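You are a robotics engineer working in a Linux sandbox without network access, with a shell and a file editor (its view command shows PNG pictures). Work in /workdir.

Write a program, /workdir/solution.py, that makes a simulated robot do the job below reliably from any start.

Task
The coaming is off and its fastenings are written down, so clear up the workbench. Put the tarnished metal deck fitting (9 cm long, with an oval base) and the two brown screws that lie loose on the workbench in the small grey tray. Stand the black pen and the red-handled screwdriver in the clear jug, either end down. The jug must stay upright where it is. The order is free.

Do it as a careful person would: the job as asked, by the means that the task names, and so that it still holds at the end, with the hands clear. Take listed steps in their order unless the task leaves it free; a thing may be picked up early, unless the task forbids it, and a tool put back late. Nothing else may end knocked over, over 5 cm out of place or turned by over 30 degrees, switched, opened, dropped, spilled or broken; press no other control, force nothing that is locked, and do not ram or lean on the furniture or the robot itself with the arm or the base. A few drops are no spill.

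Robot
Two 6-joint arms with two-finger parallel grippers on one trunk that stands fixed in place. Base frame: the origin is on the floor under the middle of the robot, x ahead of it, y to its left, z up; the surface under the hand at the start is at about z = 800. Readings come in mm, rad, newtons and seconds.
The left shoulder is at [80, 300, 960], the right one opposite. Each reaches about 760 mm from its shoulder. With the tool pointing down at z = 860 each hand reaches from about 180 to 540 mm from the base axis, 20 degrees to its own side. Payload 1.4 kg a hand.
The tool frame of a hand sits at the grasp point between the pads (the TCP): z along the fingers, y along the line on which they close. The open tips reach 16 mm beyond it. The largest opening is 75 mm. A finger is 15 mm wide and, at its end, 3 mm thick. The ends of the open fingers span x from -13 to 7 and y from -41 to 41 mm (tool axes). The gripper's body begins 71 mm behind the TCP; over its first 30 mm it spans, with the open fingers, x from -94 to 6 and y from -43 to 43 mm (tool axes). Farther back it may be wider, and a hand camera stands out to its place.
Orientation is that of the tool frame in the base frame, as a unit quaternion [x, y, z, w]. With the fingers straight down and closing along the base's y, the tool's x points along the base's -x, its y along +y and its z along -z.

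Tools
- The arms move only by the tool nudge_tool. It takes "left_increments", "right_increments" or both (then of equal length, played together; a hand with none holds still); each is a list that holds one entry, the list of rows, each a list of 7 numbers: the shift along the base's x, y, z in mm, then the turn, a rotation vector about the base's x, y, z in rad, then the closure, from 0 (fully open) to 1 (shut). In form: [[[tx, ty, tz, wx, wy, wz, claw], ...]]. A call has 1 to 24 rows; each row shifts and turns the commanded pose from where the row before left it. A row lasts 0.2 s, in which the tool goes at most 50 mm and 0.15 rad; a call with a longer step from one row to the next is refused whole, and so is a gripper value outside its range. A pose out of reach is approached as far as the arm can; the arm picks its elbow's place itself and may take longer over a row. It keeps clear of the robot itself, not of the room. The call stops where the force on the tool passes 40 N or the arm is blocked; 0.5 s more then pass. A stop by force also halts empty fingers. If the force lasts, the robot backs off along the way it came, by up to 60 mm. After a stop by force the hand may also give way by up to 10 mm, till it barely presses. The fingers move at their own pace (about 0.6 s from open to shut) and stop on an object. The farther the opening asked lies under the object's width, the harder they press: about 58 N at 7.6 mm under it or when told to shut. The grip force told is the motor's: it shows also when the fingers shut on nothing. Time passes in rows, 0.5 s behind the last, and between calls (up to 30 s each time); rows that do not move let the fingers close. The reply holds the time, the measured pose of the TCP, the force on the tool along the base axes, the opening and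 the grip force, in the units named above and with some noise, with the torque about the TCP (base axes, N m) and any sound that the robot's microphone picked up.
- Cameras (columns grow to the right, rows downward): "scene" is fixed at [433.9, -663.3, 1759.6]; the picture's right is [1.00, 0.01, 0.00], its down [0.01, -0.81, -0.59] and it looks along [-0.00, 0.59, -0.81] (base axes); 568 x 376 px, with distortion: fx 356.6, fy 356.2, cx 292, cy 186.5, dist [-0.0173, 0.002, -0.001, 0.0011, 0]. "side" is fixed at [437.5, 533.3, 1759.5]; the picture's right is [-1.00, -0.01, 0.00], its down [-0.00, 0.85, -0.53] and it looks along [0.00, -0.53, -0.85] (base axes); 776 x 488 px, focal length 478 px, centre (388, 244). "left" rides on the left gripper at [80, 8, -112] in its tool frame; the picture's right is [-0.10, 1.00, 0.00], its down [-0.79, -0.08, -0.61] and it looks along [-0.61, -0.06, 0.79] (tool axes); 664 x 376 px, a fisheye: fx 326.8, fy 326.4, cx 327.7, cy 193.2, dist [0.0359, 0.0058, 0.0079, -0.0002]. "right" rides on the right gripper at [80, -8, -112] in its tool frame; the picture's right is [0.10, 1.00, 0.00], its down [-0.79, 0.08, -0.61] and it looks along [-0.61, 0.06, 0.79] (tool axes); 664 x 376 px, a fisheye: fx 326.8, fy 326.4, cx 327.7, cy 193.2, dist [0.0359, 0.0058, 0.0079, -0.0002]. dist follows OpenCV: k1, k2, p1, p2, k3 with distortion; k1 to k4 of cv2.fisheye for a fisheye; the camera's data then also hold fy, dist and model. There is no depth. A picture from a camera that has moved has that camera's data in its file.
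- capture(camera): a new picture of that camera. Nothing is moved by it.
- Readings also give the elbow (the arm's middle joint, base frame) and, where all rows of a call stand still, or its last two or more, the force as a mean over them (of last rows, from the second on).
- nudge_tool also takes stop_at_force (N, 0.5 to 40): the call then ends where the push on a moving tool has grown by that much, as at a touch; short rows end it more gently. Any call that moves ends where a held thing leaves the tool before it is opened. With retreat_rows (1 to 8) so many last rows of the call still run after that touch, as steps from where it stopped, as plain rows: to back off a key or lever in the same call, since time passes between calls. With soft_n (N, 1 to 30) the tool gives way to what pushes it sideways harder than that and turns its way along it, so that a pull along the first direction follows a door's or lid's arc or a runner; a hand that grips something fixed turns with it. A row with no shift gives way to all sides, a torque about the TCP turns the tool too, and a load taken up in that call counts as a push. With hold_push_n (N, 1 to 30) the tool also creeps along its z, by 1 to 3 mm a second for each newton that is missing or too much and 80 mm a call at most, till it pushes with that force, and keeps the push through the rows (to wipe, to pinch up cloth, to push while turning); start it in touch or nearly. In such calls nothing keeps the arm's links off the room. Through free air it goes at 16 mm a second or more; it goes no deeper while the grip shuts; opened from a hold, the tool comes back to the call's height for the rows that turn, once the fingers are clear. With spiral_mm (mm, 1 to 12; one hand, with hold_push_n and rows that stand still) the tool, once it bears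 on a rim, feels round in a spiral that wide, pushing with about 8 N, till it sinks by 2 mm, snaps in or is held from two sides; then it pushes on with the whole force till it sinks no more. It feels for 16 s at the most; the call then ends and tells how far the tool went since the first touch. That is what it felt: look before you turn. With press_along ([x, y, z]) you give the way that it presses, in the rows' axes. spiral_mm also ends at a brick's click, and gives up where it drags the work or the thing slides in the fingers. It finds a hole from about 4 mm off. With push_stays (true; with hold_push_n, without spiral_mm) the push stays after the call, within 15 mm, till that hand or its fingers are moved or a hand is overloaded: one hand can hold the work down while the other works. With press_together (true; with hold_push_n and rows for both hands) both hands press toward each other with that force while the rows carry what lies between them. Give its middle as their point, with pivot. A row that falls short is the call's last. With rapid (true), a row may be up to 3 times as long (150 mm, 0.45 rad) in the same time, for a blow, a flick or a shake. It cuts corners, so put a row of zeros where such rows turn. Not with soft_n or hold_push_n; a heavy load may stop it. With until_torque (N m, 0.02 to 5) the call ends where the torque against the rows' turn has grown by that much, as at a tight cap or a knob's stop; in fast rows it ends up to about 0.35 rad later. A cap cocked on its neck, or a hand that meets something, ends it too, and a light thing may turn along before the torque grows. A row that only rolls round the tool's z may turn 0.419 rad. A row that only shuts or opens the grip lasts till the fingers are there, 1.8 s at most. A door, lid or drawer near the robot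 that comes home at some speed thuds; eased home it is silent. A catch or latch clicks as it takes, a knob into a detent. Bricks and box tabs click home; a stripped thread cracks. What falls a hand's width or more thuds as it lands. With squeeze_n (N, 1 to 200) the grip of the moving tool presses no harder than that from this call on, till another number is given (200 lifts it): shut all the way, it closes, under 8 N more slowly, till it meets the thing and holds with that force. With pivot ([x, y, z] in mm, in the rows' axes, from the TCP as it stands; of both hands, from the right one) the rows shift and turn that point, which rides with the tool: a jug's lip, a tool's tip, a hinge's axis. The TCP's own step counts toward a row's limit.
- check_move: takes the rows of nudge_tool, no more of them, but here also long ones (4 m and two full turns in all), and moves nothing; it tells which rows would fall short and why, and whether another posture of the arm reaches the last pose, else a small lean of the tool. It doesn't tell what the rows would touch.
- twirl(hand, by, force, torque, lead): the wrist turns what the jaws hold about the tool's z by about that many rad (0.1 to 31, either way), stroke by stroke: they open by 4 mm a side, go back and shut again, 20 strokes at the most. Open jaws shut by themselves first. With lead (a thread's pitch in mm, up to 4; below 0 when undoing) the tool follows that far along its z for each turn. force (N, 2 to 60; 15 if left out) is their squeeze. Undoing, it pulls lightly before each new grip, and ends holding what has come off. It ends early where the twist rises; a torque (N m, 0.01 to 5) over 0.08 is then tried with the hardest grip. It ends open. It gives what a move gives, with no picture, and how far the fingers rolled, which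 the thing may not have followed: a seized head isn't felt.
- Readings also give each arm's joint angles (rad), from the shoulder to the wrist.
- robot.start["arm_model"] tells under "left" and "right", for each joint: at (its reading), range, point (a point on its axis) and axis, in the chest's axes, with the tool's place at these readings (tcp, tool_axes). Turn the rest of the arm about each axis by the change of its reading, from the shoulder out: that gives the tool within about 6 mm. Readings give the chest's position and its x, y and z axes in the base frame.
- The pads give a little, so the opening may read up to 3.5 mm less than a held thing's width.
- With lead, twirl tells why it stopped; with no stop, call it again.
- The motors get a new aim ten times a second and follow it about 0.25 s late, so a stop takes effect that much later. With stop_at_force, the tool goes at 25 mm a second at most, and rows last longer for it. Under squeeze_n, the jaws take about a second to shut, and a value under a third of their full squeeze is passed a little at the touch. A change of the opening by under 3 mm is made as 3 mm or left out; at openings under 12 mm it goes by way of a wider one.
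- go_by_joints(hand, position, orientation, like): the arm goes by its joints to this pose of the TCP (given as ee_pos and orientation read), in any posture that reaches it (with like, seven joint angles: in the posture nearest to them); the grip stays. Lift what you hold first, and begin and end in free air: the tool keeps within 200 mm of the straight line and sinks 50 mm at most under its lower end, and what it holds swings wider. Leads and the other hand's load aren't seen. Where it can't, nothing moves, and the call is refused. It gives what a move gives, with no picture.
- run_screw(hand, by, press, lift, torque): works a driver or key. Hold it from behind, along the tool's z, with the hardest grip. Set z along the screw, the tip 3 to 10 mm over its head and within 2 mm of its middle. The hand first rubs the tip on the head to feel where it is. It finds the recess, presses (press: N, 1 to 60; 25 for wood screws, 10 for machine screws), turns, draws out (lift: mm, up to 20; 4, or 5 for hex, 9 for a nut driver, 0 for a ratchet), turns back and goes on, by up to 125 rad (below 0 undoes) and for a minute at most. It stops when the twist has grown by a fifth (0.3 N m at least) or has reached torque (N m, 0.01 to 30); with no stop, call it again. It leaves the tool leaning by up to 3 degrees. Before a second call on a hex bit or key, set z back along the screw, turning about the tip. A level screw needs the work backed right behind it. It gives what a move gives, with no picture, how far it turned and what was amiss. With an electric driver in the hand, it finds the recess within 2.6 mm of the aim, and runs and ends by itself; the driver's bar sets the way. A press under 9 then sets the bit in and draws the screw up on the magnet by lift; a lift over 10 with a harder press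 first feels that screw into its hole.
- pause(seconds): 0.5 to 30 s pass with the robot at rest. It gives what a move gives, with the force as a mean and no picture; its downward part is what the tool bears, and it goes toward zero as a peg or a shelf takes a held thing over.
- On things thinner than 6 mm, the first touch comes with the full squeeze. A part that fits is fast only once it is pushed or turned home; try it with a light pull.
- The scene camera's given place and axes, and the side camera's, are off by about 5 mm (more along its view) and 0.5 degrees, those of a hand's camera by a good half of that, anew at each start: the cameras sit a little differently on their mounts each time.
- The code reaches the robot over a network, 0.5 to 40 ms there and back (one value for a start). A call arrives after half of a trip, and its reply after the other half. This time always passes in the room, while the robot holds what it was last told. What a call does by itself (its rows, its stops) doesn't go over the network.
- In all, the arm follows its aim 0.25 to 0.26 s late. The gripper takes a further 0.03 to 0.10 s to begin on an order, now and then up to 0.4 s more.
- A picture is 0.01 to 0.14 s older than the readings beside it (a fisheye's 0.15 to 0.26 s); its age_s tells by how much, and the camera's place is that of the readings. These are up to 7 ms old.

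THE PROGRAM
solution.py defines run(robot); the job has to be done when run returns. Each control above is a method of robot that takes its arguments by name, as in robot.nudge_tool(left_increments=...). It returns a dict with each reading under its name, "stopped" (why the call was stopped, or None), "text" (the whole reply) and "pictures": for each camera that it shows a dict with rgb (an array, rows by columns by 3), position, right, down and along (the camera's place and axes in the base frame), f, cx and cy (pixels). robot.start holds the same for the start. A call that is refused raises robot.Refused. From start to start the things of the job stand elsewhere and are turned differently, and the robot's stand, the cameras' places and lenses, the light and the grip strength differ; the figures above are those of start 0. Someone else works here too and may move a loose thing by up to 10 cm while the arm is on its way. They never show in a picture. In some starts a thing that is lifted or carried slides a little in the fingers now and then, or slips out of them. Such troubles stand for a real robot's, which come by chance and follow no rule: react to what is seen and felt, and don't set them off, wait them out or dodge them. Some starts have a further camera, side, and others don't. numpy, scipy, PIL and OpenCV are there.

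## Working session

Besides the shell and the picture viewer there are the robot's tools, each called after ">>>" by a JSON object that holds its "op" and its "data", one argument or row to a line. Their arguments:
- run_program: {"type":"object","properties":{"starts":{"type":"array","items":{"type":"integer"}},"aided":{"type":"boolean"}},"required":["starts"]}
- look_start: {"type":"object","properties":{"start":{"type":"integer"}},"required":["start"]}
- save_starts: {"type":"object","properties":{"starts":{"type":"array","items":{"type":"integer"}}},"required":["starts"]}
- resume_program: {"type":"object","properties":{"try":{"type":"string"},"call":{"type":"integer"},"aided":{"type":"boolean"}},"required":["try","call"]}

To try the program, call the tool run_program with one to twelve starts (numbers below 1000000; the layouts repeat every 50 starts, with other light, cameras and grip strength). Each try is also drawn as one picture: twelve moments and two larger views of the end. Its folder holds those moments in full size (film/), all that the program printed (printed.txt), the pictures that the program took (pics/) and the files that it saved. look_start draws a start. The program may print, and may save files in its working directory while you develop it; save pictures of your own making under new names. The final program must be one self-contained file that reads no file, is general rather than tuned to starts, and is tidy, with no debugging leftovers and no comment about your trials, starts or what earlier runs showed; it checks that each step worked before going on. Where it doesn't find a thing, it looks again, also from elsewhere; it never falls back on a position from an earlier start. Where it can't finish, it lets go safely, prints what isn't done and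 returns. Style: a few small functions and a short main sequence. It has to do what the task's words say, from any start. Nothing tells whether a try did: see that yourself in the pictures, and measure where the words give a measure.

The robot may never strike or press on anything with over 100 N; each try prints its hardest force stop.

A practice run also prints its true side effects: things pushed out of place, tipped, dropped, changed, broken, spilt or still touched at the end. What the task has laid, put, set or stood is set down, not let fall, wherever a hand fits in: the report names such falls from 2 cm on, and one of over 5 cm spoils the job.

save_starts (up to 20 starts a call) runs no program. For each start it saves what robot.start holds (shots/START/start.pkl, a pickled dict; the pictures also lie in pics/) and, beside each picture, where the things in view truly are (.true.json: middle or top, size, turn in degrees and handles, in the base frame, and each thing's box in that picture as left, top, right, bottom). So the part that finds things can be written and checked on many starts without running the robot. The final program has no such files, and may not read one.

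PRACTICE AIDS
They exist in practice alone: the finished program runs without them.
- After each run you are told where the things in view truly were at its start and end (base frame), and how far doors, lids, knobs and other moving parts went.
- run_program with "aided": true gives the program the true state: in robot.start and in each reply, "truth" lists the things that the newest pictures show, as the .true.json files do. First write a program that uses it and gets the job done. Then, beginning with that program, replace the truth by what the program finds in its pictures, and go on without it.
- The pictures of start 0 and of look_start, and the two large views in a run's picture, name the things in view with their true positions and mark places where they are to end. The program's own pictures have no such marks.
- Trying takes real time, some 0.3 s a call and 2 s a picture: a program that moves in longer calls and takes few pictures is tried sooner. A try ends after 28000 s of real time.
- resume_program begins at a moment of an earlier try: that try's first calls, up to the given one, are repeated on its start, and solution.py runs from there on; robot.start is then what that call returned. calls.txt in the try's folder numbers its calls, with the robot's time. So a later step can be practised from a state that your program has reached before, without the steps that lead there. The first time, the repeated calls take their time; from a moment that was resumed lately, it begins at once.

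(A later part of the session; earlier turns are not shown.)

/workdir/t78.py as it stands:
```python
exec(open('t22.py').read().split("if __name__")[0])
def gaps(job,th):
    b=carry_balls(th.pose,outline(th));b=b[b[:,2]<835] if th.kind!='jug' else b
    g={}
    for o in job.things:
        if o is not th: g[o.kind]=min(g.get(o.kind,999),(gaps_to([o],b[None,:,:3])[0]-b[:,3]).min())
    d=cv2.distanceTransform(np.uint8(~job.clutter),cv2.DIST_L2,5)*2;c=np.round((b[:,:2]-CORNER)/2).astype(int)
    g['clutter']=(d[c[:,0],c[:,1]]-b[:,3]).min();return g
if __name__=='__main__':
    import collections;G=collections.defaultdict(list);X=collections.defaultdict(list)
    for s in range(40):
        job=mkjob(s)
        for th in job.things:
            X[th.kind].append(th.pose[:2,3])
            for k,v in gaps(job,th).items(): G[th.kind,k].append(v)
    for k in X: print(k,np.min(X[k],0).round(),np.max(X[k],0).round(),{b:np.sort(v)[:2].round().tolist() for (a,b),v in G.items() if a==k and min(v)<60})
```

```bash
cd /workdir; cat src/e_act.py; cat hooks.py src/hooks.py 2>/dev/null; cat build.sh
```

```text
# ---------------------------------------------------------------- one arm

class Arm:
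    """Moves in true poses: what its camera's views have shown about the errors of its readings is made up for."""

    def __init__(self, robot, hand):
        self.robot, self.hand, self.reading = robot, hand, robot.start
        self.aim, self.opening, self.load, self.grip = self.read(), self.width(), None, None
        self.learn([])
        first = View(robot.start["pictures"][hand], hand, solve(hand, self.aim))
        self.mount_error = finger_shift(first, self.aim, self.opening / 2)

    def read(self):
        pose = frame(*self.reading[f"{self.hand}_ee_pos"])
        pose[:3, :3] = Rotation.from_quat(self.reading[f"{self.hand}_orientation"]).as_matrix()
        return pose

    def width(self):
        return self.reading[f"{self.hand}_gripper_width"]

    def holds(self):
        return self.load is not None and self.width() > 1.2

    def learn(self, views):
        own = [view for view in views if view.hand == self.hand]
        self.postures = np.reshape([view.joints for view in own], (-1, 6))
        self.weights = np.linalg.solve(error_covariance(own), np.ravel([view.error for view in own])) if own else []

    def errors(self, joints):
        return (error_link(joints.reshape(-1, 6), self.postures) @ self.weights).reshape(joints.shape)

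    def joints(self, poses):
        return solve(self.hand, offset(poses, -self.errors(solve(self.hand, poses))))

    def poses(self, joints):
        return offset(tool_at(self.hand, joints), self.errors(joints))

    def pose(self):
        return self.poses(solve(self.hand, self.read()))

    def balls(self, poses, joints):
        if self.load is None:
            return hand_balls(poses, joints, self.opening)
        load = carry_balls(poses @ np.linalg.inv(self.grip), outline(self.load))
        return np.concatenate([hand_balls(poses, joints, self.width()), load], -2)

    def play(self, aims, **options):
        """Send the tool through these poses, as its readings have them; tells whether all of them were played."""
        closure = float(np.clip(1 - self.opening / 75, 0, 1))
        for first in range(0, len(aims), 24):
            part = aims[first:first + 24]
            rows = [[*np.roll(change(a, b), 3).tolist(), closure] for a, b in zip([self.aim, *part], part)]
            self.reading = self.robot.nudge_tool(**{f"{self.hand}_increments": [rows]}, **options)
            self.aim, stopped = part[-1], self.reading["stopped"]
            if stopped or "short by" in self.reading["text"] or apart(self.aim, self.read()) > 60:
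                self.aim = self.read()
                require(not stopped or "left the tool" in stopped, stopped)
                return False
        return True

    def follow(self, corners, pace):
        """Go through the corners; where a call is cut short, go on from there."""
        for _ in range(4):
            if self.play(steps(self.hand, [self.aim, *corners], pace)):
                return
            gaps = [apart(self.aim, corner) for corner in corners]
            if gaps[-1] < 25:
                return
            corners = corners[min(np.argmin(gaps) + 1, len(corners) - 1):]
        raise Trouble(f"the {self.hand} arm falls short")

    def travel(self, room, pose):
        self.follow(tool_at(self.hand, plan_route(self, room, solve(self.hand, self.aim), self.joints(pose))), 35)

    def sink(self, depth):
        """Creep down till the tool bears on something, or has gone about that deep."""
        bottom = self.read()[2, 3] - depth
        while True:
            self.aim = self.read()
            self.play([self.aim] * 5, hold_push_n=3, press_along=[0, 0, -1])
            sunk, self.aim = self.aim[2, 3] - self.read()[2, 3], self.read()
            if sunk < 3 or self.aim[2, 3] < bottom:
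                return

    def touch_down(self, pose):
        """Go straight down till something is touched near this pose; tells how far above the pose that was."""
        for height in (45, 20):
            self.follow([tool_at(self.hand, self.joints(above(pose, height)))], 14)
            self.aim = self.read()  # the next move makes up for the arm's lag
        self.sink(self.pose()[2, 3] - pose[2, 3] + 10)
        return self.pose()[2, 3] - pose[2, 3]

    def set_fingers(self, opening):
        self.opening = opening
        self.play([self.aim] * 3)

    def lifted(self, height):
        """The aim, raised. Against the joints' friction, straight up takes an outward aim."""
        outward = frame(yaw=solve(self.hand, self.aim)[0])[:2, 0]
        return frame(*outward * height / 4, height) @ self.aim

    def rise(self, height=HOVER, back=0):
        """Go straight up, and then also back along the fingers."""
        self.follow([self.lifted(24), above(self.lifted(24), height - 9, back)], 16)
        self.aim = offset(self.aim, change(self.aim, self.read()) / 2)  # half the gap is the lag on the way down

    def let_go(self, back=0):
        """Take the arm's weight off the load, so that the hand doesn't drop as it opens; then open and rise."""
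        reach = np.linalg.norm(self.aim[:2, 3] - SHOULDERS[self.hand][:2])
        self.play([self.lifted(reach / 42)] * 2)
        self.load = None
        self.set_fingers(self.width() + 14)
        self.rise(HOVER, back)

    def view(self):
        self.reading = self.robot.pause(seconds=0.5)
        joints = solve(self.hand, self.read())
        picture = self.robot.capture(camera=self.hand)["pictures"][self.hand]
        picture = dict(picture, position=picture["position"] - self.read()[:3, :3] @ self.mount_error)
        return View(picture, self.hand, joints, self.width(), self.errors(joints))


# ---------------------------------------------------------------- the job

SURE = {"tray": 0.4, "screwdriver": 0.5, "jug": 0.28, "pen": 0.52, "fitting": 0.6, "screw": 0.28}  # least scores
LOOKOUTS = (470, 330, -1.05, 0.35), (450, 170, -0.26, 0.25), (300, 100, -0.44, 0.04), (270, 290, 0, 0), (290, 440, 0, 0)


class Job:
    """What is known about the bench, and the steps that clear it."""

    def __init__(self, robot):
        self.robot, self.views, self.clutter = robot, [], False
        self.arms = [Arm(robot, hand) for hand in SIDE]
        tray, jug = Thing("tray", 130, 90, 0), Thing("jug", 120, 120, 0)
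        self.loose = [Thing("screw", 37, 10, 4, tray), Thing("screw", 37, 10, 4, tray),
                      Thing("fitting", 86, 35, 3, tray),
                      Thing("pen", 132, 12, 5.5, jug), Thing("screwdriver", 133, 26, 13, jug)]
        self.things = [tray, jug, *self.loose]

    def others(self, thing=None):
        return [other for other in self.things if other is not thing and other.pose is not None and not other.done]

    def room(self, without=None):
        return Room(self.others(without), self.clutter)

    def nearest_arm(self, thing):
        return min(self.arms, key=lambda arm: abs(thing.pose[1, 3] - SHOULDERS[arm.hand][1]))

    def park(self, arms):
        for arm in arms:
            pose = tool(290, 440 * SIDE[arm.hand], 1005)
            if np.linalg.norm(arm.pose()[:3, 3] - pose[:3, 3]) > 40:
                arm.travel(self.room(), pose)

    def keep(self, views):
        self.views += views
        for arm in self.arms:
            arm.learn(self.views)

    def look_round(self):
        """Views of the whole bench, from above everything that stands on it; from other places each time."""
        self.park(self.arms)
        views, turn = [], RANDOM.uniform(0, 0.3) * bool(self.views)
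        for arm in self.arms:
            arm.opening, side = 0, SIDE[arm.hand]
            for x, y, yaw, tilt in LOOKOUTS:
                arm.travel(Room([]), tool(x, y * side, 1005, (yaw + turn) * side, tilt))
                views.append(arm.view())
        for camera in sorted(set(self.robot.start["pictures"]) - set(SIDE)):
            views.append(View(self.robot.capture(camera=camera)["pictures"][camera]))
        register(views, self.views[:12], 160)
        for view in views:
            view.find_marks()
        register(views, self.views[:12])
        self.keep(views)
        return views

    def survey(self):
        """Find the goals, what still lies on the bench, and what else is in the way."""
        least = 1 if self.views else 0.75  # at first, every thing is sure to lie on the bench
        views = self.look_round()
        odd = mosaic(views, "odd", grid(2, BENCH + 5))
        near, far = bench_extent(odd)
        self.bench, found = [(near, -600), (far, 600)], []
        for thing in sorted(self.things, key=lambda thing: (thing.done, list(SURE).index(thing.kind))):
            score, pose = locate(thing, views, found, self.bench)
            thing.lost = score < SURE[thing.kind] * (1.3 if thing.done else least)
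            if not thing.lost:
                turn = handle_direction(pose, views) if thing.kind == "jug" else heading(pose)
                thing.pose, thing.done = frame(*pose[:3, 3], turn), False
                found.append(thing)
        points = grid(2, BENCH)
        strange = (odd > 0.6) & (gaps_to(found, points) > 15) & (points[..., 0] < far)
        self.clutter = ndimage.binary_opening(strange, np.ones((11, 11)))
        self.clutter |= (points[..., 0] < near) | (points[..., 0] > far + 18)  # a rail runs behind the bench

    def inspect(self, arm, thing, next_pose):
        """Look closely at the thing's place. If it has been moved, look from farther off, and then closely again."""
        wide = False
        for _ in range(4):
            arm.travel(self.room(), plan_look(arm, self.room(), self.room(thing), thing, next_pose, wide))
            view = arm.view()
            register([view], self.views[:12] + self.views[12:][-6:], 30)
            self.keep([view])
            place, reach = thing.pose[:2, 3], 20 if thing.kind == "jug" else 125
            score, pose = locate(thing, [view], self.others(thing), self.bench, place, reach)
            stayed = np.linalg.norm(pose[:2, 3] - place) < 15
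            seen = score > SURE[thing.kind] * (0.7 if stayed and thing.goal else 1)
            if seen:
                thing.pose = frame(*pose[:3, 3], heading(thing.pose if thing.kind == "jug" else pose))
                if stayed and not wide:
                    return
            elif wide:
                break
            wide = not seen
        thing.lost = True
        raise Trouble(f"the {thing.kind} isn't where it was")

    def destination(self, thing, arm):
        if thing.goal.kind == "tray":
            return InTray()
        x, y = thing.goal.pose[:2, 3] - SHOULDERS[arm.hand][:2]
        return InJug(np.arctan2(y, x), [other for other in self.loose if other.done and other.goal is thing.goal])

    def stopover(self, thing):
        return OnBench(self.nearest_arm(thing.goal), self.room(thing))

    def surroundings(self, thing):
        """What the thing must not touch as it is put down, and what it may."""
        return Room(self.others(thing), self.clutter, thing.goal), Room([other for other in self.loose if other.done])

    def plan_pick(self, thing, arms):
        """The cost, arm, tool pose, grip, opening and spot that bring the thing to its goal, or else nearer to it."""
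        room, surroundings, plans = self.room(), self.surroundings(thing), []
        for arm, spot in [(arm, spot) for arm in arms for spot in (self.destination(thing, arm), self.stopover(thing))]:
            def cost(*values):
                _, grips, pick = picking(arm, room, thing, thing.pose, *values[:6])
                return pick + putting(arm, *surroundings, thing, grips, spot, *values[6:])[1]
            values, least = search(cost, grip_bounds(thing, spot.to_stand) + spot.bounds)
            plans.append((least, arm, *picking(arm, room, thing, thing.pose, *values[:6])[:2], values[5], spot))
        return min(plans, key=lambda plan: plan[0])

    def plan_put(self, arm, spot):
        plan = partial(putting, arm, *self.surroundings(arm.load), arm.load, arm.grip, spot)
        values, least = search(lambda *values: plan(*values)[1], spot.bounds)
        require(least < IMPOSSIBLE, f"there is no room for the {arm.load.kind}")
        return plan(*values)[0]

    def pick(self, thing):
        """Take the thing; tells with which arm, and the spot that the grip is meant for."""
        near = self.nearest_arm(thing), self.nearest_arm(thing.goal)
        _, arm, pose, *_ = self.plan_pick(thing, [arm for arm in self.arms if arm in near])
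        self.park([other for other in self.arms if other is not arm])
        arm.opening = 75
        self.inspect(arm, thing, above(pose))
        cost, _, pose, grip, arm.opening, spot = self.plan_pick(thing, [arm])
        require(cost < IMPOSSIBLE, f"there is no good grip on the {thing.kind}")
        arm.travel(self.room(), above(pose))
        if arm.touch_down(pose) < 22:
            arm.set_fingers(min(arm.opening, thing.width + 12))
            arm.sink(10)  # leaning fingers come off the bench as they close
            arm.load, arm.grip = thing, grip
            arm.set_fingers(0)
        arm.rise()
        require(arm.holds(), f"the {thing.kind} isn't in the fingers")
        thing.pose, thing.lost = None, True
        return arm, spot

    def put(self, arm, spot):
        """Set the arm's load down at the spot, and let go only where it lands about as low as planned."""
        thing = arm.load
        for leeway in spot.leeway + np.array([0, 5, 15]):
            if spot.is_goal:
                self.inspect(arm, thing.goal, above(self.plan_put(arm, spot), *spot.approach))
            if spot.to_stand and arm.holds() and thing.moves < 3:
                arm.grip = seen_grip(self.views[-1], thing, arm.grip)
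            pose = self.plan_put(arm, spot)
            arm.travel(self.room(), above(pose, *spot.approach))
            require(arm.holds(), f"the {thing.kind} has slipped out")
            if arm.touch_down(pose) < leeway or not arm.holds():
                rest = pose @ np.linalg.inv(arm.grip)
                thing.pose = rest if spot.is_goal else frame(*rest[:2, 3], BENCH + thing.level, heading(rest))
                thing.done, thing.lost, thing.moves = spot.is_goal, False, thing.moves + 1
                arm.let_go(*spot.approach[1:])
                return
            arm.follow([tool_at(arm.hand, arm.joints(above(pose, *spot.approach)))], 16)
        raise Trouble(f"the {thing.kind} can't be set down")

    def free_hands(self):
        """Set down what the hands still hold: on a free part of the bench, or else on what lies below."""
        for arm in self.arms:
            for _ in range(2):
                if arm.holds():
                    self.attempt(lambda: self.put(arm, self.stopover(arm.load)))
            if arm.holds():
                self.attempt(lambda: arm.sink(400))
                self.attempt(arm.let_go)
            arm.load = None

    def attempt(self, step):
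        try:
            step()
            return True
        except (Trouble, self.robot.Refused) as trouble:
            print(trouble)
            return False

    def stow(self, thing):
        """Bring the thing to its goal, by way of the bench if it needs another grip."""
        for _ in range(5):
            if not (thing.done or thing.lost or thing.goal.lost):
                self.attempt(lambda: self.put(*self.pick(thing)))
                self.free_hands()


def run(robot):
    job = Job(robot)
    for arm in job.arms:
        job.attempt(lambda: arm.rise(90))
    job.attempt(job.survey)
    for _ in range(4):
        for thing in job.loose:
            job.stow(thing)
        if job.attempt(job.survey) and all(thing.done for thing in job.loose):
            return
    job.attempt(lambda: job.park(job.arms))
    for thing in job.loose:
        if not thing.done:
            print(f"not done: the {thing.kind} isn't known to be in the {thing.goal.kind}")


# ======== dev hooks
import pickle as _pk, time as _tm, traceback as _tb
cv2.setNumThreads(1)
try:
    import ctypes as _ct
        for _fn in ('openblas_set_num_threads', 'openblas_set_num_threads64_', 'scipy_openblas_set_num_threads', 'scipy_openblas_set_num_threads64_'):
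            if hasattr(_ct.CDLL(_l), _fn): getattr(_ct.CDLL(_l), _fn)(1)
except Exception: pass
_LOG, _EV, _S = [], open('events.txt', 'w'), {'known': {}, 'costs': []}
_CALLS = open('moves.txt', 'w')
def _say(*a): print('%6.1f' % _S.get('t', 0), *a, file=_EV, flush=True)
def _f(T): return '(%.0f,%.0f|%.0f)' % (*T[:2, 3], np.degrees(np.arctan2(T[1, 0], T[0, 0])))
def _tf(T): return '(%.0f,%.0f,%.0f|h%.0f t%.0f l%.0f)' % (*T[:3, 3], np.degrees(np.arctan2(-T[0, 1], T[1, 1])), np.degrees(np.arctan2(-T[2, 0], -T[2, 2])), np.degrees(np.arcsin(T[2, 1])))
_NAMES = {'tray': 'screw tray', 'jug': 'measuring jug', 'screw': 'old bronze screw', 'fitting': 'fairlead', 'pen': 'black pen', 'screwdriver': 'red screwdriver'}
def _near(kind, near):
    c = [t for t in _S.get('truth') or [] if t['name'] == _NAMES[kind]]
    return min(c, key=lambda t: np.linalg.norm(np.subtract(t['centre'], near[:3, 3]))) if c else None
def _true(kind, near):
    t = _near(kind, near)
    if not t: return ''
    a = np.radians(t['yaw']); p = np.array(t['centre'][:2]) - 16 * (kind == 'jug') * np.array([np.cos(a), np.sin(a)])
    per = 360 if kind in ('pen', 'screwdriver') else 180
    return 'off(%.0f,%.0f,%.0f) z%.0f' % (*(near[:2, 3] - p), (kind != 'jug') * ((np.degrees(np.arctan2(near[1, 0], near[0, 0]) - a) + 180 * (kind == 'pen') + per / 2) % per - per / 2), t['centre'][2])
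def _moves(truth):
    K = _S['known']
    for t in truth or []:
        old = K.setdefault(t['name'], [])
        if 'centre' not in t: continue
        d = [np.linalg.norm(np.subtract(t['centre'], c)) for c in old]
        if d and min(d) > 4 and len(old) >= sum(u['name'] == t['name'] for u in truth) and _S.get('t', 0) > 45:
            _say('   MOVED', t['name'], np.round(t['centre']), 'by %.0f' % min(d))
        if not d or min(d) > 4: old.append(t['centre'])
class _Robot:
    def __init__(s, r): s.r, s.start, s.Refused = r, r.start, r.Refused; _moves(r.start.get('truth'))
    def __getattr__(s, n):
        def call(**k):
            r = getattr(s.r, n)(**k)
            if 'time_s' in r: _S['t'] = r['time_s']
            if n == 'capture': _S['truth'] = r.get('truth'); _moves(_S['truth'])
            if n != 'capture': print('%.1f' % _S.get('t', 0), n, [(h, len(v[0])) for h, v in k.items() if 'incr' in h], *[(h[0], np.round(r[h + '_ee_pos']).tolist(), np.round(r[h + '_ft_force']).tolist(), r[h + '_gripper_width']) for h in SIDE if h + '_increments' in k], file=_CALLS)
            if r.get('stopped'): _say('STOPPED', r['stopped'])
            for line in r.get('text', '').split('\n'):
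                if any(w in line for w in ('sound', 'thud', 'short', 'reach', 'click', 'heard')): _say('TEXT', line[:200])
            return r
        return call
def _wrap(owner, name, after):
    old = owner[name] if isinstance(owner, dict) else getattr(owner, name)
    def new(*a, **k):
        try: r = old(*a, **k)
        except Trouble as e:
            if not getattr(e, 'said', 0): _say('TROUBLE', name, e); e.said = 1
            raise
        after(r, *a); return r
    if isinstance(owner, dict): owner[name] = new
    else: setattr(owner, name, new)
_vi = View.__init__
def _view_init(s, *a, **k):
    _vi(s, *a, **k); s.args = a[:4]; s.truth = _S.get('truth'); s.t = _S.get('t'); s.guess = s.error; s.held = None; _LOG.append(s)
View.__init__ = _view_init
def _av(v, arm):
    if arm.load is not None:
        v.held = (arm.load.kind, arm.grip, arm.read())
        P = arm.pose() @ np.linalg.inv(arm.grip); t = _near(arm.load.kind, P)
        if t: _say('  held v%d' % _LOG.index(v), arm.load.kind, 'w', arm.width(), 'true centre in planned frame', carry(np.linalg.inv(P), [t['centre']])[0].round())
_wrap(Arm, 'view', _av)
_FINDS = []
def _loc(r, th, views, others, *a):
    _FINDS.append((th.kind, [_LOG.index(v) for v in views], r, [(o.kind, o.pose) for o in others], a))
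    e = views[0].error - views[0].guess
    _say('find', th.kind, 'v%d' % _LOG.index(views[0]), '%.2f' % r[0], _f(r[1]), 'done' if th.done else _true(th.kind, r[1]), 'reg %.1fdeg %.1fmm' % (np.degrees(np.linalg.norm(e[:3])), np.linalg.norm(e[3:])) if len(views) == 1 else '')
_wrap(globals(), 'locate', _loc)
_wrap(globals(), 'search', lambda r, *a: _S['costs'].append(round(float(r[1]), 1)))
def _pp(r, job, th, arms): _say('plan_pick', th.kind, r[1].hand, _tf(r[2]), 'open %.0f' % r[4], type(r[5]).__name__, _S['costs'][-2 * len(arms):]); _S['costs'] = []
_wrap(Job, 'plan_pick', _pp)
_wrap(Job, 'plan_put', lambda r, job, arm, spot: _say('plan_put', type(spot).__name__, _tf(r), _S['costs'][-1], 'clear %.0f' % job.surroundings(arm.load)[0].clearance(hand_balls(r, arm.joints(r), arm.load.width + 10))))
_wrap(Arm, 'touch_down', lambda r, arm, pose: _say('  touch high %.1f' % r, 'miss', change(pose, arm.pose())[3:5].round(1), np.degrees(change(pose, arm.pose())[:3]).round(1), 'Fz', arm.reading[arm.hand + '_ft_force'][2], 'w', arm.width()))
def _td(r, arm, pose):
    if arm.load is not None:
        arm.robot.capture(camera='scene'); P = arm.pose() @ np.linalg.inv(arm.grip); t = _near(arm.load.kind, P)
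        if t: _say('  landed', arm.load.kind, 'true-est', np.subtract(t['centre'], P[:3, 3]).round(), 'z', t['centre'][2], 'tilt', t.get('tilt'))
_wrap(Arm, 'touch_down', _td)
_otd = Arm.touch_down
def _pre(arm, pose):
    if arm.load is not None and arm.load.goal.kind == 'jug' and pose[2, 3] > 880:
        arm.robot.capture(camera='scene'); P = arm.pose() @ np.linalg.inv(arm.grip); t = _near(arm.load.kind, P)
        if t: _say('  hover est-plan %.0f' % (arm.pose()[2, 3] - pose[2, 3] - 190), 'true foot over rim', t['foot_top_z'][0] - 945, 'true-est', np.subtract(t['centre'], P[:3, 3]).round())
    return _otd(arm, pose)
Arm.touch_down = _pre
_wrap(Arm, 'sink', lambda r, arm, d: d == 10 and _say('  resink z %.1f' % arm.pose()[2, 3]))
_wrap(Arm, 'set_fingers', lambda r, arm, o: _say('  grip %.0f -> w %.1f f %.0f' % (o, arm.width(), arm.reading[arm.hand + '_grip_force'])))
_wrap(Arm, 'rise', lambda r, arm, *h: _say('  rose w %.1f z %.0f' % (arm.width(), arm.pose()[2, 3])))
def _fo(r, arm, *a):
    c = change(arm.aim, arm.read())
    if np.linalg.norm(c[3:]) > 32 or np.linalg.norm(c[:3]) > 0.08: _say('  LAG', c[3:].round(), np.degrees(c[:3]).round())
_wrap(Arm, 'follow', _fo)
def _pr(r, arm, room, *a):
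    fr = room.free_air(arm.balls(arm.poses(r), r))
    if fr.min() < 15: _say('  route free %.0f (%.0f,%.0f)' % (fr.min(), fr[0], fr[-1]))
_wrap(globals(), 'plan_route', _pr)
for _n in ('pick', 'put', 'survey', 'inspect', 'park'): _wrap(Job, _n, lambda *a: None)
_wrap(globals(), 'seen_grip', lambda r, v, th, g: _say('  sag %.0f' % np.degrees(np.linalg.norm(change(g, r)[:3])), 'score', _S['costs'][-2:]))
_wrap(globals(), 'finger_shift', lambda r, *a: _say('mount', r.round(1)))
def _lg(r, arm, *a):
    arm.robot.capture(camera='scene'); _say('  after', [(t['name'][-6:], t.get('tilt'), t['centre'][2]) for t in _S.get('truth') or [] if t['name'] in ('black pen', 'red screwdriver') and t['centre'][2] > 830])
_wrap(Arm, 'let_go', _lg)
_run = run
def run(robot):
    t0 = _tm.process_time()
    try: _run(_Robot(robot))
    finally:
        _CALLS.close()
        _say('end cpu %.0f' % (_tm.process_time() - t0))
        _say('maxrss', __import__('resource').getrusage(0).ru_maxrss // 1000)
        _pk.dump(([(*(list(v.args) + [None, None, 0])[:4], v.error) if len(v.args) > 1 else (v.args[0], None, None, 0, v.error) for v in _LOG], [(v.t, v.truth, v.held) for v in _LOG], _FINDS), open('log.pkl', 'wb'))
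#!/bin/sh
cd /workdir; cat src/a_geo.py src/b_view.py src/c_find.py src/d_plan.py src/e_act.py > solution.py
[ "$1" = final ] || cat hooks.py >> solution.py
```

```bash
cd /workdir; cat runs/031_start204/events.txt | cut -c1-170 | head -250
```

```text
   0.0 mount [-0.4 -0.1  1. ]
   0.0 mount [-1.3 -2.3 -0.3]
   3.1   rose w 75.0 z 988
   5.0   rose w 75.0 z 987
  43.4 find tray v2 0.61 (550,193|92) off(-2,-1,-2) z816 
  43.4 find screwdriver v2 0.92 (430,-292|-148) off(-3,2,1) z813 
  43.4 find jug v2 0.74 (626,-50|-11) off(-3,0,-0) z872 
  43.4 find pen v2 0.99 (700,-274|-125) off(-4,0,1) z806 
  43.4 find fitting v2 1.24 (700,206|49) off(-4,-4,-0) z820 
  43.4 find screw v2 0.69 (427,85|100) off(-2,-4,0) z805 
  43.4 find screw v2 0.64 (429,290|172) off(-5,-1,-1) z805 
  43.4 plan_pick screw left (426,88,817|h-79 t13 l2) open 48 InTray [4.1, 14.2]
  75.0 find screw v14 0.81 (427,85|100) off(-2,-4,0) z805 reg 0.3deg 1.2mm
  75.0 plan_pick screw left (427,88,817|h-84 t11 l0) open 46 InTray [4.4, 14.2]
  86.3   touch high -0.2 miss [ 1.2 -1.2] [-0.2 -0.6 -0.1] Fz 6.7 w 45.9
  87.6   grip 22 -> w 22.3 f 2
  89.2   resink z 816.0
  90.5   grip 0 -> w 3.7 f 57
  92.2   rose w 3.7 z 880
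  92.2 plan_put InTray (533,223,820|h4 t11 l12) 3.6 clear 16
  98.3    MOVED old bronze screw [508. 106. 976.] by 189
  98.3   held v15 screw w 3.7 true centre in planned frame [ 5. -1. -1.]
  98.3 find tray v15 0.86 (549,193|92) off(-3,-1,-2) z816 reg 0.5deg 2.2mm
  98.3 plan_put InTray (533,222,820|h5 t12 l12) 3.9 clear 16
 108.7   touch high 0.1 miss [ 2.2 -0.1] [ 0.3 -0.7 -0.1] Fz 5.2 w 3.7
 108.7    MOVED old bronze screw [534. 224. 809.] by 120
 108.7   landed screw true-est [-4. -1.  2.] z 809.0 tilt 14
 111.6   grip 18 -> w 17.7 f 0
 114.5   rose w 17.7 z 894
 114.5   after []
 114.5 plan_pick screw left (426,291,817|h-11 t13 l0) open 50 InTray [7.6, 14.2]
 122.8 find screw v16 0.78 (429,292|172) off(-5,1,-1) z805 reg 0.3deg 0.6mm
 122.8 plan_pick screw left (426,292,817|h-12 t11 l3) open 49 InTray [8.0, 14.2]
 133.2   touch high -0.9 miss [0.7 0.5] [-0.1  0.1  0.1] Fz 6.8 w 48.7
 134.5   grip 22 -> w 21.7 f 1
 136.0   resink z 815.1
 137.3   grip 0 -> w 3.7 f 58
 139.1   rose w 3.7 z 883
 139.1 plan_put InTray (532,222,820|h0 t10 l9) 7.0 clear 16
 144.3    MOVED old bronze screw [496. 105. 981.] by 13
 144.3   held v17 screw w 3.7 true centre in planned frame [-6. -3.  4.]
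 144.3 find tray v17 0.82 (550,190|92) off(-2,-2,-2) z816 reg 0.3deg 1.9mm
 144.3 plan_put InTray (533,218,820|h5 t11 l12) 7.0 clear 16
 154.1   touch high 6.1 miss [3.5 1.1] [ 0.5 -1.3  0.2] Fz 5.9 w 3.7
 154.1    MOVED old bronze screw [544. 224. 817.] by 13
 154.1   landed screw true-est [-5.  2. -3.] z 810.0 tilt 6
 157.6   grip 18 -> w 17.7 f 0
 160.5   rose w 17.7 z 896
 160.5    MOVED old bronze screw [543. 213. 807.] by 14
 160.5   after []
 160.5 plan_pick fitting left (685,194,821|h46 t42 l-18) open 68 InTray [27.2, 30.0]
 169.7 find fitting v18 1.43 (702,208|43) off(-2,-2,-6) z820 reg 0.4deg 1.0mm
 169.7 plan_pick fitting left (688,198,821|h46 t40 l-18) open 66 InTray [29.0, 30.3]
 184.6   touch high 4.1 miss [2.5 0.6] [ 1.  -0.4  0.2] Fz 6.2 w 66.0
 185.9   grip 47 -> w 47.1 f 0
 187.4   resink z 822.2
 188.7   grip 0 -> w 29.8 f 57
 191.5   LAG [ -8.  -3. -42.] [ 0.  4. -0.]
 191.5   rose w 29.8 z 865
 191.5 plan_put InTray (547,198,825|h-70 t41 l-14) 6.8 clear 9
 194.4 STOPPED stopped in row 6 (left hand): the held thing left the tool; the commanded pose is now the measured one
 199.4    MOVED old bronze screw [530. 227. 808.] by 5
 199.4    MOVED fairlead [629. 212. 820.] by 75
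 199.4   held v19 fitting w 0.0 true centre in planned frame [106. -86. -67.]
 199.4 find tray v19 0.93 (549,191|95) off(-2,0,1) z816 reg 0.5deg 2.5mm
 199.4 plan_put InTray (543,189,828|h-45 t35 l-18) 6.1 clear 10
 204.8 TROUBLE put the fitting has slipped out
 204.8 plan_pick pen right (674,-303,819|h49 t25 l-20) open 47 OnBench [8057.4, 25.9]
 215.8 find pen v20 1.46 (701,-274|-125) off(-3,0,1) z806 reg 0.5deg 2.7mm
 215.8 plan_pick pen right (673,-303,819|h35 t27 l-20) open 45 OnBench [8093.2, 27.6]
 229.0   touch high 4.4 miss [-0.4 -0.8] [-0.  -0.7 -0.4] Fz 4.8 w 45.0
 230.3   grip 24 -> w 23.9 f 0
 231.8   resink z 818.9
 233.3   grip 0 -> w 0.0 f 44
 236.0   rose w 0.0 z 879
 236.0 TROUBLE pick the pen isn't in the fingers
 236.0 plan_pick pen right (682,-288,818|h20 t35 l-16) open 51 OnBench [8092.3, 28.5]
 242.2    MOVED black pen [ 716. -283.  806.] by 15
 242.2 find pen v21 1.25 (706,-288|-138) off(-10,-5,3) z806 reg 0.4deg 1.2mm
 242.2 plan_pick pen right (678,-305,819|h25 t30 l-19) open 38 OnBench [9323.1, 27.0]
 253.2   touch high 2.7 miss [-0.2 -0.4] [-0.5 -0.2 -0.1] Fz 2.8 w 38.1
 254.6   grip 24 -> w 23.9 f 0
 256.1   resink z 818.6
 257.4   grip 0 -> w 0.0 f 45
 260.1   rose w 0.0 z 878
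 260.1 TROUBLE pick the pen isn't in the fingers
 260.1 plan_pick pen right (680,-303,818|h18 t34 l-14) open 41 OnBench [9325.1, 32.1]
 265.8 find pen v22 1.22 (702,-296|-137) off(-16,-11,0) z806 reg 0.3deg 1.0mm
 265.8 plan_pick pen right (683,-304,818|h16 t33 l-19) open 46 OnBench [8943.4, 29.1]
 278.5   touch high 3.1 miss [6.3 0.6] [-0.1 -1.9 -0.2] Fz 4.7 w 45.9
 279.9   grip 24 -> w 23.9 f 0
 281.4   resink z 817.8
 282.7   grip 0 -> w 0.0 f 45
 285.4   LAG [ -6.  -0. -36.] [-1.  3.  0.]
 285.4   rose w 0.0 z 866
 285.4 TROUBLE pick the pen isn't in the fingers
 285.4 plan_pick pen right (689,-299,818|h15 t38 l-16) open 46 OnBench [8944.1, 29.4]
 291.2    MOVED black pen [ 720. -288.  806.] by 6
 291.2 find pen v23 1.21 (707,-296|-137) off(-13,-8,-1) z806 reg 0.3deg 0.7mm
 291.2 plan_pick pen right (678,-319,819|h53 t27 l-20) open 47 OnBench [9123.3, 30.0]
 302.4   touch high 4.2 miss [ 1.  -0.6] [-0.1 -0.5 -0.1] Fz 5.1 w 47.1
 303.8   grip 24 -> w 24.2 f 0
 305.3   resink z 819.0
 306.6   grip 0 -> w 9.6 f 58
 309.4   rose w 9.6 z 872
 309.4 plan_put OnBench (463,-171,820|h113 t27 l-9) 16.3 clear 40
 312.9 STOPPED stopped in row 6 (right hand): the held thing left the tool; the commanded pose is now the measured one
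 312.9 TEXT heard: thud
 315.8 TROUBLE put the pen has slipped out
 315.8 plan_pick screwdriver right (477,-259,820|h41 t-13 l-11) open 65 InJug [14.7, 16.2]
 322.9    MOVED black pen [ 661. -313.  806.] by 58
 322.9 find screwdriver v24 1.22 (433,-292|-151) off(0,2,-2) z813 reg 0.4deg 1.4mm
 322.9 plan_pick screwdriver right (481,-262,820|h35 t-12 l-12) open 66 InJug [15.2, 16.2]
 335.4   touch high 1.9 miss [-0.3 -0.1] [ 0.  -0.4 -0.1] Fz 5.2 w 66.0
 336.7   grip 38 -> w 37.8 f 0
 338.2   resink z 818.4
 339.5   grip 0 -> w 27.0 f 58
 341.2   rose w 27.0 z 884
 341.2 plan_put InJug (653,-55,929|h-12 t67 l0) 9.9 clear 6
 346.7    MOVED red screwdriver [ 488. -163.  910.] by 172
 346.7   held v25 screwdriver w 27.0 true centre in planned frame [ 2. -4. -0.]
 346.7 find jug v25 0.89 (628,-50|-11) off(-1,0,-0) z872 reg 0.3deg 0.9mm
 346.7   sag 2 score [-1.8, -1.6]
 346.7 plan_put InJug (654,-59,929|h-12 t67 l-1) 9.7 clear 5
 352.3    MOVED red screwdriver [ 587.  -52. 1048.] by 203
 352.3   hover est-plan -12 true foot over rim 36.0 true-est [-1. -0. -2.]
 361.1   touch high -0.8 miss [6.2 1.4] [ 0.5 -2.1 -0.3] Fz 3.2 w 26.0
 361.1    MOVED red screwdriver [655. -56. 869.] by 192
 361.1   landed screwdriver true-est [-3.  0. -1.] z 869.0 tilt 80
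 363.3   grip 40 -> w 40.0 f 0
 365.5   rose w 40.0 z 1027
 365.5   after [('driver', 75, 868.0)]
 404.4 find tray v26 0.57 (548,191|95) off(-3,0,1) z816 
 404.4 find jug v26 0.65 (626,-49|-11) off(-3,1,-0) z872 
 404.4 find pen v26 1.04 (656,-313|-164) off(-5,0,0) z806 
 404.4 find fitting v26 0.36 (643,221|69) off(14,9,19) z820 
 404.4 find screwdriver v26 0.19 (590,353|-5) done 
 404.4 find screw v26 0.11 (738,-131|89) done 
 404.4 find screw v26 0.11 (738,-131|89) done 
 404.4 plan_pick pen right (679,-302,818|h8 t35 l-18) open 37 OnBench [9155.9, 24.8]
 439.7 find pen v38 1.55 (658,-313|-164) off(-3,0,0) z806 reg 0.2deg 1.5mm
 439.7 plan_pick pen right (688,-301,818|h9 t38 l-13) open 31 OnBench [9230.5, 24.8]
 452.9   touch high -0.4 miss [ 1.8 -0.7] [-0.6 -0.4 -0.3] Fz 6.1 w 30.4
 454.0   grip 24 -> w 24.5 f 0
 455.5   resink z 816.5
 456.8   grip 0 -> w 10.2 f 58
 459.6 STOPPED stopped in row 10 (right hand): the held thing left the tool; the commanded pose is now the measured one
 461.2   rose w 0.0 z 897
 461.2 TROUBLE pick the pen isn't in the fingers
 461.2 plan_pick pen right (642,-313,818|h10 t29 l-16) open 27 OnBench [9230.5, 27.1]
 467.4    MOVED black pen [ 668. -300.  805.] by 15
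 467.4 find pen v39 1.64 (663,-302|-167) off(-5,-2,1) z805 reg 0.3deg 1.9mm
 467.4 plan_pick pen right (640,-304,818|h4 t28 l-10) open 38 OnBench [9686.8, 21.4]
 480.5   touch high -0.0 miss [4.6 0.1] [-0.3 -1.  -0.1] Fz 4.8 w 37.8
 481.8   grip 24 -> w 23.9 f 0
 483.3   resink z 816.5
 484.6   grip 0 -> w 10.5 f 57
 487.4   rose w 10.5 z 878
 487.4 plan_put OnBench (430,-364,818|h85 t28 l-10) 16.2 clear 55
 499.8   touch high -1.0 miss [ 0.7 -0.3] [ 0.2  0.  -0.1] Fz 6.1 w 10.5
 499.8    MOVED black pen [ 434. -342.  806.] by 229
 499.8   landed pen true-est [-1. -2.  1.] z 806.0 tilt 38
 502.5   grip 24 -> w 24.5 f 0
 504.2   rose w 24.5 z 895
 504.2   after [('driver', 75, 868.0)]
 504.2 plan_pick pen right (439,-283,817|h88 t-16 l-0) open 47 InJug [7.9, 30.2]
 510.8 find pen v40 1.57 (431,-340|-95) off(-2,-0,-0) z805 reg 0.3deg 0.4mm
 510.8 plan_pick pen right (437,-283,817|h82 t-16 l1) open 44 InJug [7.8, 30.2]
 521.6   touch high -2.2 miss [1.6 0.3] [-0.4  0.   0.2] Fz 5.5 w 44.0
 523.1   grip 24 -> w 24.2 f 2
 524.7   resink z 814.4
 526.0   grip 0 -> w 12.1 f 58
 527.7   rose w 12.1 z 879
 527.7 plan_put InJug (636,-25,930|h54 t63 l-2) 5.8 clear 9
 531.9    MOVED black pen [ 462. -115.  895.] by 245
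 531.9   held v41 pen w 11.5 true centre in planned frame [1. 2. 0.]
 531.9 find jug v41 0.82 (628,-49|-11) off(-1,1,-0) z872 reg 0.4deg 0.4mm
 531.9   sag 1 score [-1.7, -1.7]
 531.9 plan_put InJug (641,-28,930|h51 t63 l-0) 6.2 clear 11
 538.0    MOVED black pen [ 603.  -72. 1056.] by 218
 538.0   hover est-plan -5 true foot over rim 44.0 true-est [-1.  2.  1.]
 546.8   touch high -2.4 miss [5.3 3. ] [ 0.5 -1.3 -0.3] Fz 3.4 w 10.8
 546.8    MOVED black pen [648. -26. 869.] by 198
 546.8   landed pen true-est [-1. -1.  1.] z 869.0 tilt 85
 549.1   grip 25 -> w 25.1 f 0
 551.4   rose w 25.1 z 1026
 551.4    MOVED black pen [652. -25. 868.] by 4
 551.4   after [('driver', 75, 868.0), ('ck pen', 77, 868.0)]
 590.6 find tray v42 0.56 (548,191|95) off(-3,0,1) z816 
 590.6 find jug v42 0.58 (626,-49|-11) off(-3,1,-0) z872 
 590.6 find fitting v42 0.31 (631,209|52) off(2,-3,2) z820 
 590.6 find screwdriver v42 0.18 (589,402|-8) done 
 590.6 find pen v42 0.30 (608,-554|-89) done 
 590.6 find screw v42 0.13 (736,-134|95) done 
 590.6 find screw v42 0.13 (736,-134|95) done 
 650.3 find tray v54 0.57 (548,191|95) off(-3,0,1) z816 
 650.3 find jug v54 0.60 (626,-50|-11) off(-3,0,-0) z872 
 650.3 find fitting v54 0.31 (634,213|54) off(5,1,4) z820 
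 650.3 find screwdriver v54 0.17 (624,387|-91) done 
 650.3 find pen v54 0.33 (737,-577|90) done 
 650.3 find screw v54 0.16 (731,15|52) done 
 650.3 find screw v54 0.16 (731,15|52) done 
 710.3 find tray v66 0.57 (548,191|95) off(-3,0,1) z816 
 710.3 find jug v66 0.57 (626,-49|-11) off(-3,1,-0) z872 
 710.3 find fitting v66 0.36 (632,208|54) off(3,-4,4) z820 
 710.3 find screwdriver v66 0.19 (589,402|-8) done 
 710.3 find pen v66 0.31 (665,411|172) done 
 710.3 find screw v66 0.13 (736,-128|95) done 
 710.3 find screw v66 0.13 (736,-128|95) done 
 710.3 end cpu 262
 710.3 maxrss 426
```

```bash
cd /workdir; ls runs/031_start204; ls runs/031_start204/film; cat runs/031_start204/printed.txt; cat ev.py; cat s1.py
```

```text
calls.txt
events.txt
film
film.png
log.pkl
moves.txt
pics
printed.txt
solution.py
00_0s.png
01_36s.png
02_103s.png
03_129s.png
04_170s.png
05_236s.png
06_352s.png
07_466s.png
08_531s.png
09_551s.png
10_651s.png
11_711s.png
the fitting has slipped out
the pen isn't in the fingers
the pen isn't in the fingers
the pen isn't in the fingers
the pen has slipped out
the pen isn't in the fingers
not done: the fitting isn't known to be in the tray
import sys,re
# terse view of events: only what is unusual
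for d in sys.argv[1:]:
    print('==',d);L=open(f'runs/{d}/events.txt').read().split('\n');last=''
    for l in L:
        show=False
        if re.search('TROUBLE|TEXT|LAG|route free|end cpu',l): show=True
        if 'MOVED' in l and re.search('jug|tray|wedge|battery|charger',l): show=True
        m=re.search(r'find (\w+) v\d+ ([-\d.]+) \S+ off\(([-\d]+),([-\d]+),([-\d]+)\)',l)
        if m:
            k,s,x,y,a=m.group(1),*map(float,m.groups()[1:])
            if (x*x+y*y)**.5>(11 if k=='fitting' else 6) or abs(a)>12 or s<{'jug':.35,'pen':.3,'fitting':.35,'screw':.45}.get(k,.6): show=True
        m=re.search(r'touch high ([-\d.]+) miss \[\s*([-\d.]+)\s+([-\d.]+)',l)
        if m and (abs(float(m.group(1)))>6 or max(abs(float(m.group(2))),abs(float(m.group(3))))>5): show=True
        m=re.search(r'held v\d+ (\w+) .*frame \[(.*)\]',l)
        if m:
            v=[float(x) for x in m.group(2).split()];v[2]-=16*(m.group(1)=='fitting')
            show=max(map(abs,v))>8
        if 'plan_p' in l: last=l
        if show:
            if 'touch' in l or 'gripped' in l:
                if last: print(last);last=''
            print(l[:150])
from dev import *
import sys
ims=[];labs=[]
for a in sys.argv[1:]:
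    d,idx=a.split(':');V,T,F=load_run(d)
    for i in map(int,idx.split(',')):
        v=light_view(*V[i]);im=V[i][0]['rgb'][...,::-1].copy()
        for k,ids,(sc,pose),_,_ in F:
            if ids==[i]: draw_thing(im,v,k,pose)
        ims.append(im);labs.append(f'{d} v{i}')
mont(ims,'v/a.png',cols=2,labels=labs)
```

```bash
cd /workdir; export OMP_NUM_THREADS=1 OPENBLAS_NUM_THREADS=1; pkill -f t79.py; cat dev.py; cat replay.py; python3 s1.py 031_start204:18,19,20,21,22,23
```

```text
import sys,time,pickle,glob,os
for _f in ('src/a_geo.py','src/b_view.py','src/c_find.py','src/d_plan.py','devtruth.py'):
    if os.path.exists(_f): exec(compile(open(_f).read(),_f,'exec'))
from mont import mont
np.set_printoptions(suppress=True,precision=2,linewidth=200)
def read_pose(r,h):
    T=np.eye(4);T[:3,3]=r[h+'_ee_pos'];T[:3,:3]=Rotation.from_quat(r[h+'_orientation']).as_matrix();return T
def view_of(l,error=np.zeros(6)):
    h=l['cam']
    return View(l['pic'],h,solve(h,read_pose(l['read'],h)),l['read'][h+'_gripper_width'],error) if h in SIDE else View(l['pic'],error=error)
def light_view(pic,hand,joints,opening,error):
    v=View.__new__(View);fm=View.find_marks;View.find_marks=lambda s:None
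    try: v.__init__(pic,hand,joints,opening,error)
    finally: View.find_marks=fm
    return v
def load2(s):
    D,T=pickle.load(open(f'cache2/{s}.pkl','rb'));return [light_view(*d) for d in D],T
def starts2(): return sorted(int(os.path.basename(f)[:-4]) for f in glob.glob('cache2/*.pkl'))
def load_run(d):
    V,T,F=pickle.load(open(f'runs/{d}/log.pkl','rb'))[:3]
    return V,T,F
def draw_thing(im,view,kind,pose,col=(0,255,0),s=1):
    L,W={'tray':(130,90),'jug':(120,120),'screw':(37,10),'fitting':(86,35),'pen':(132,12),'screwdriver':(133,26)}[kind]
    b=outline(Thing(kind,L,W,0))
    if kind in('tray','jug'): pts=b[::6,:3]
    else: pts=np.array([(-L/2,-W/2,0),(L/2,-W/2,0),(L/2,W/2,0),(-L/2,W/2,0),(L/2+6,0,0)])
    for p in view.project(carry(pose,pts)): cv2.circle(im,tuple(int(x) for x in (p+.5)*s),1,col,-1)
# rebuild the views of an unaided run from its saved pictures
import sys,glob,json,os
from PIL import Image
SRC=os.environ.get('SRC','src')
exec(''.join(open(SRC+'/'+f).read() for f in ('a_geo.py','b_view.py','c_find.py','d_plan.py','e_act.py')))
cv2.setNumThreads(1)
MOUNT={'left':([80,8,-112],[[-0.10,1.00,0.00],[-0.79,-0.08,-0.61],[-0.61,-0.06,0.79]]),'right':([80,-8,-112],[[0.10,1.00,0.00],[-0.79,0.08,-0.61],[-0.61,0.06,0.79]])}
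def pic(p):
    j=p[:-4]+'.json'
    d=json.load(open(j));d['rgb']=np.array(Image.open(p).convert('RGB'));return d
def toolpose(d,hand):
    p,A=MOUNT[hand];u,_,vt=np.linalg.svd(np.array([d[k] for k in('right','down','along')]).T@np.array(A));R=u@vt
    T=np.eye(4);T[:3,:3]=R;T[:3,3]=d['position']-R@p;return T
def load(run):
    ps=sorted(glob.glob(f'runs/{run}/pics/*.png'));mount={};out=[]
    for p in ps:
        n,cam=os.path.basename(p)[:-4].split('_');d=pic(p)
        if cam in SIDE:
            T=toolpose(d,cam)
            if n=='000': mount[cam]=finger_shift(View(d,cam,solve(cam,T)),T,37.45);continue
            d['position']=d['position']-T[:3,:3]@mount[cam];out.append((d,cam,solve(cam,T),0))
        elif n!='000': out.append((d,))
    return out,mount
def first(args):
    n=10+sum(len(a)==1 for a in args[10:12]);views=[View(*a) for a in args[:n]]
    register(views,[],160)
    for v in views: v.find_marks()
    register(views,[])
    return views
def ortho(v,cell=3):
    c,s=v.sample(v.picture['rgb'],grid(cell,BENCH));return (c*s[...,None])[::-1,::-1]
if __name__=='__main__':
    args,mount=load(sys.argv[1]);print(mount)
    views=first(args)
    for v in views: print(v.hand,np.degrees(v.error[:3]).round(1),v.error[3:].round(1),len(v.rays),np.exp(v.wood).round())
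    odd=mosaic(views,'odd',grid(2,BENCH+5));print(bench_extent(odd))
    o=[ortho(v) for v in views];o+=[0*o[0]]*(12-len(o))
    Image.fromarray(np.vstack([np.hstack(o[i:i+3]) for i in range(0,12,3)])).save('cache2/ortho.png')
    Image.fromarray(np.uint8(255*odd[::-1,::-1].clip(0,1))).save('cache2/odd.png')
    job=Job.__new__(Job);tray,jug=Thing("tray",130,90,0),Thing("jug",120,120,0)
    th=[tray,Thing("screwdriver",133,26,13,jug),jug,Thing("pen",132,12,5.5,jug),Thing("fitting",86,35,3,tray),Thing("screw",37,10,4,tray),Thing("screw",37,10,4,tray)]
    near,far=bench_extent(odd);found=[]
    for t in th:
        s,p=locate(t,views,found,[(near,-600),(far,600)]);t.pose=p;print(t.kind,round(s,2),p[:2,3].round(),round(np.degrees(heading(p))))
        if s>SURE[t.kind]: found.append(t)
```

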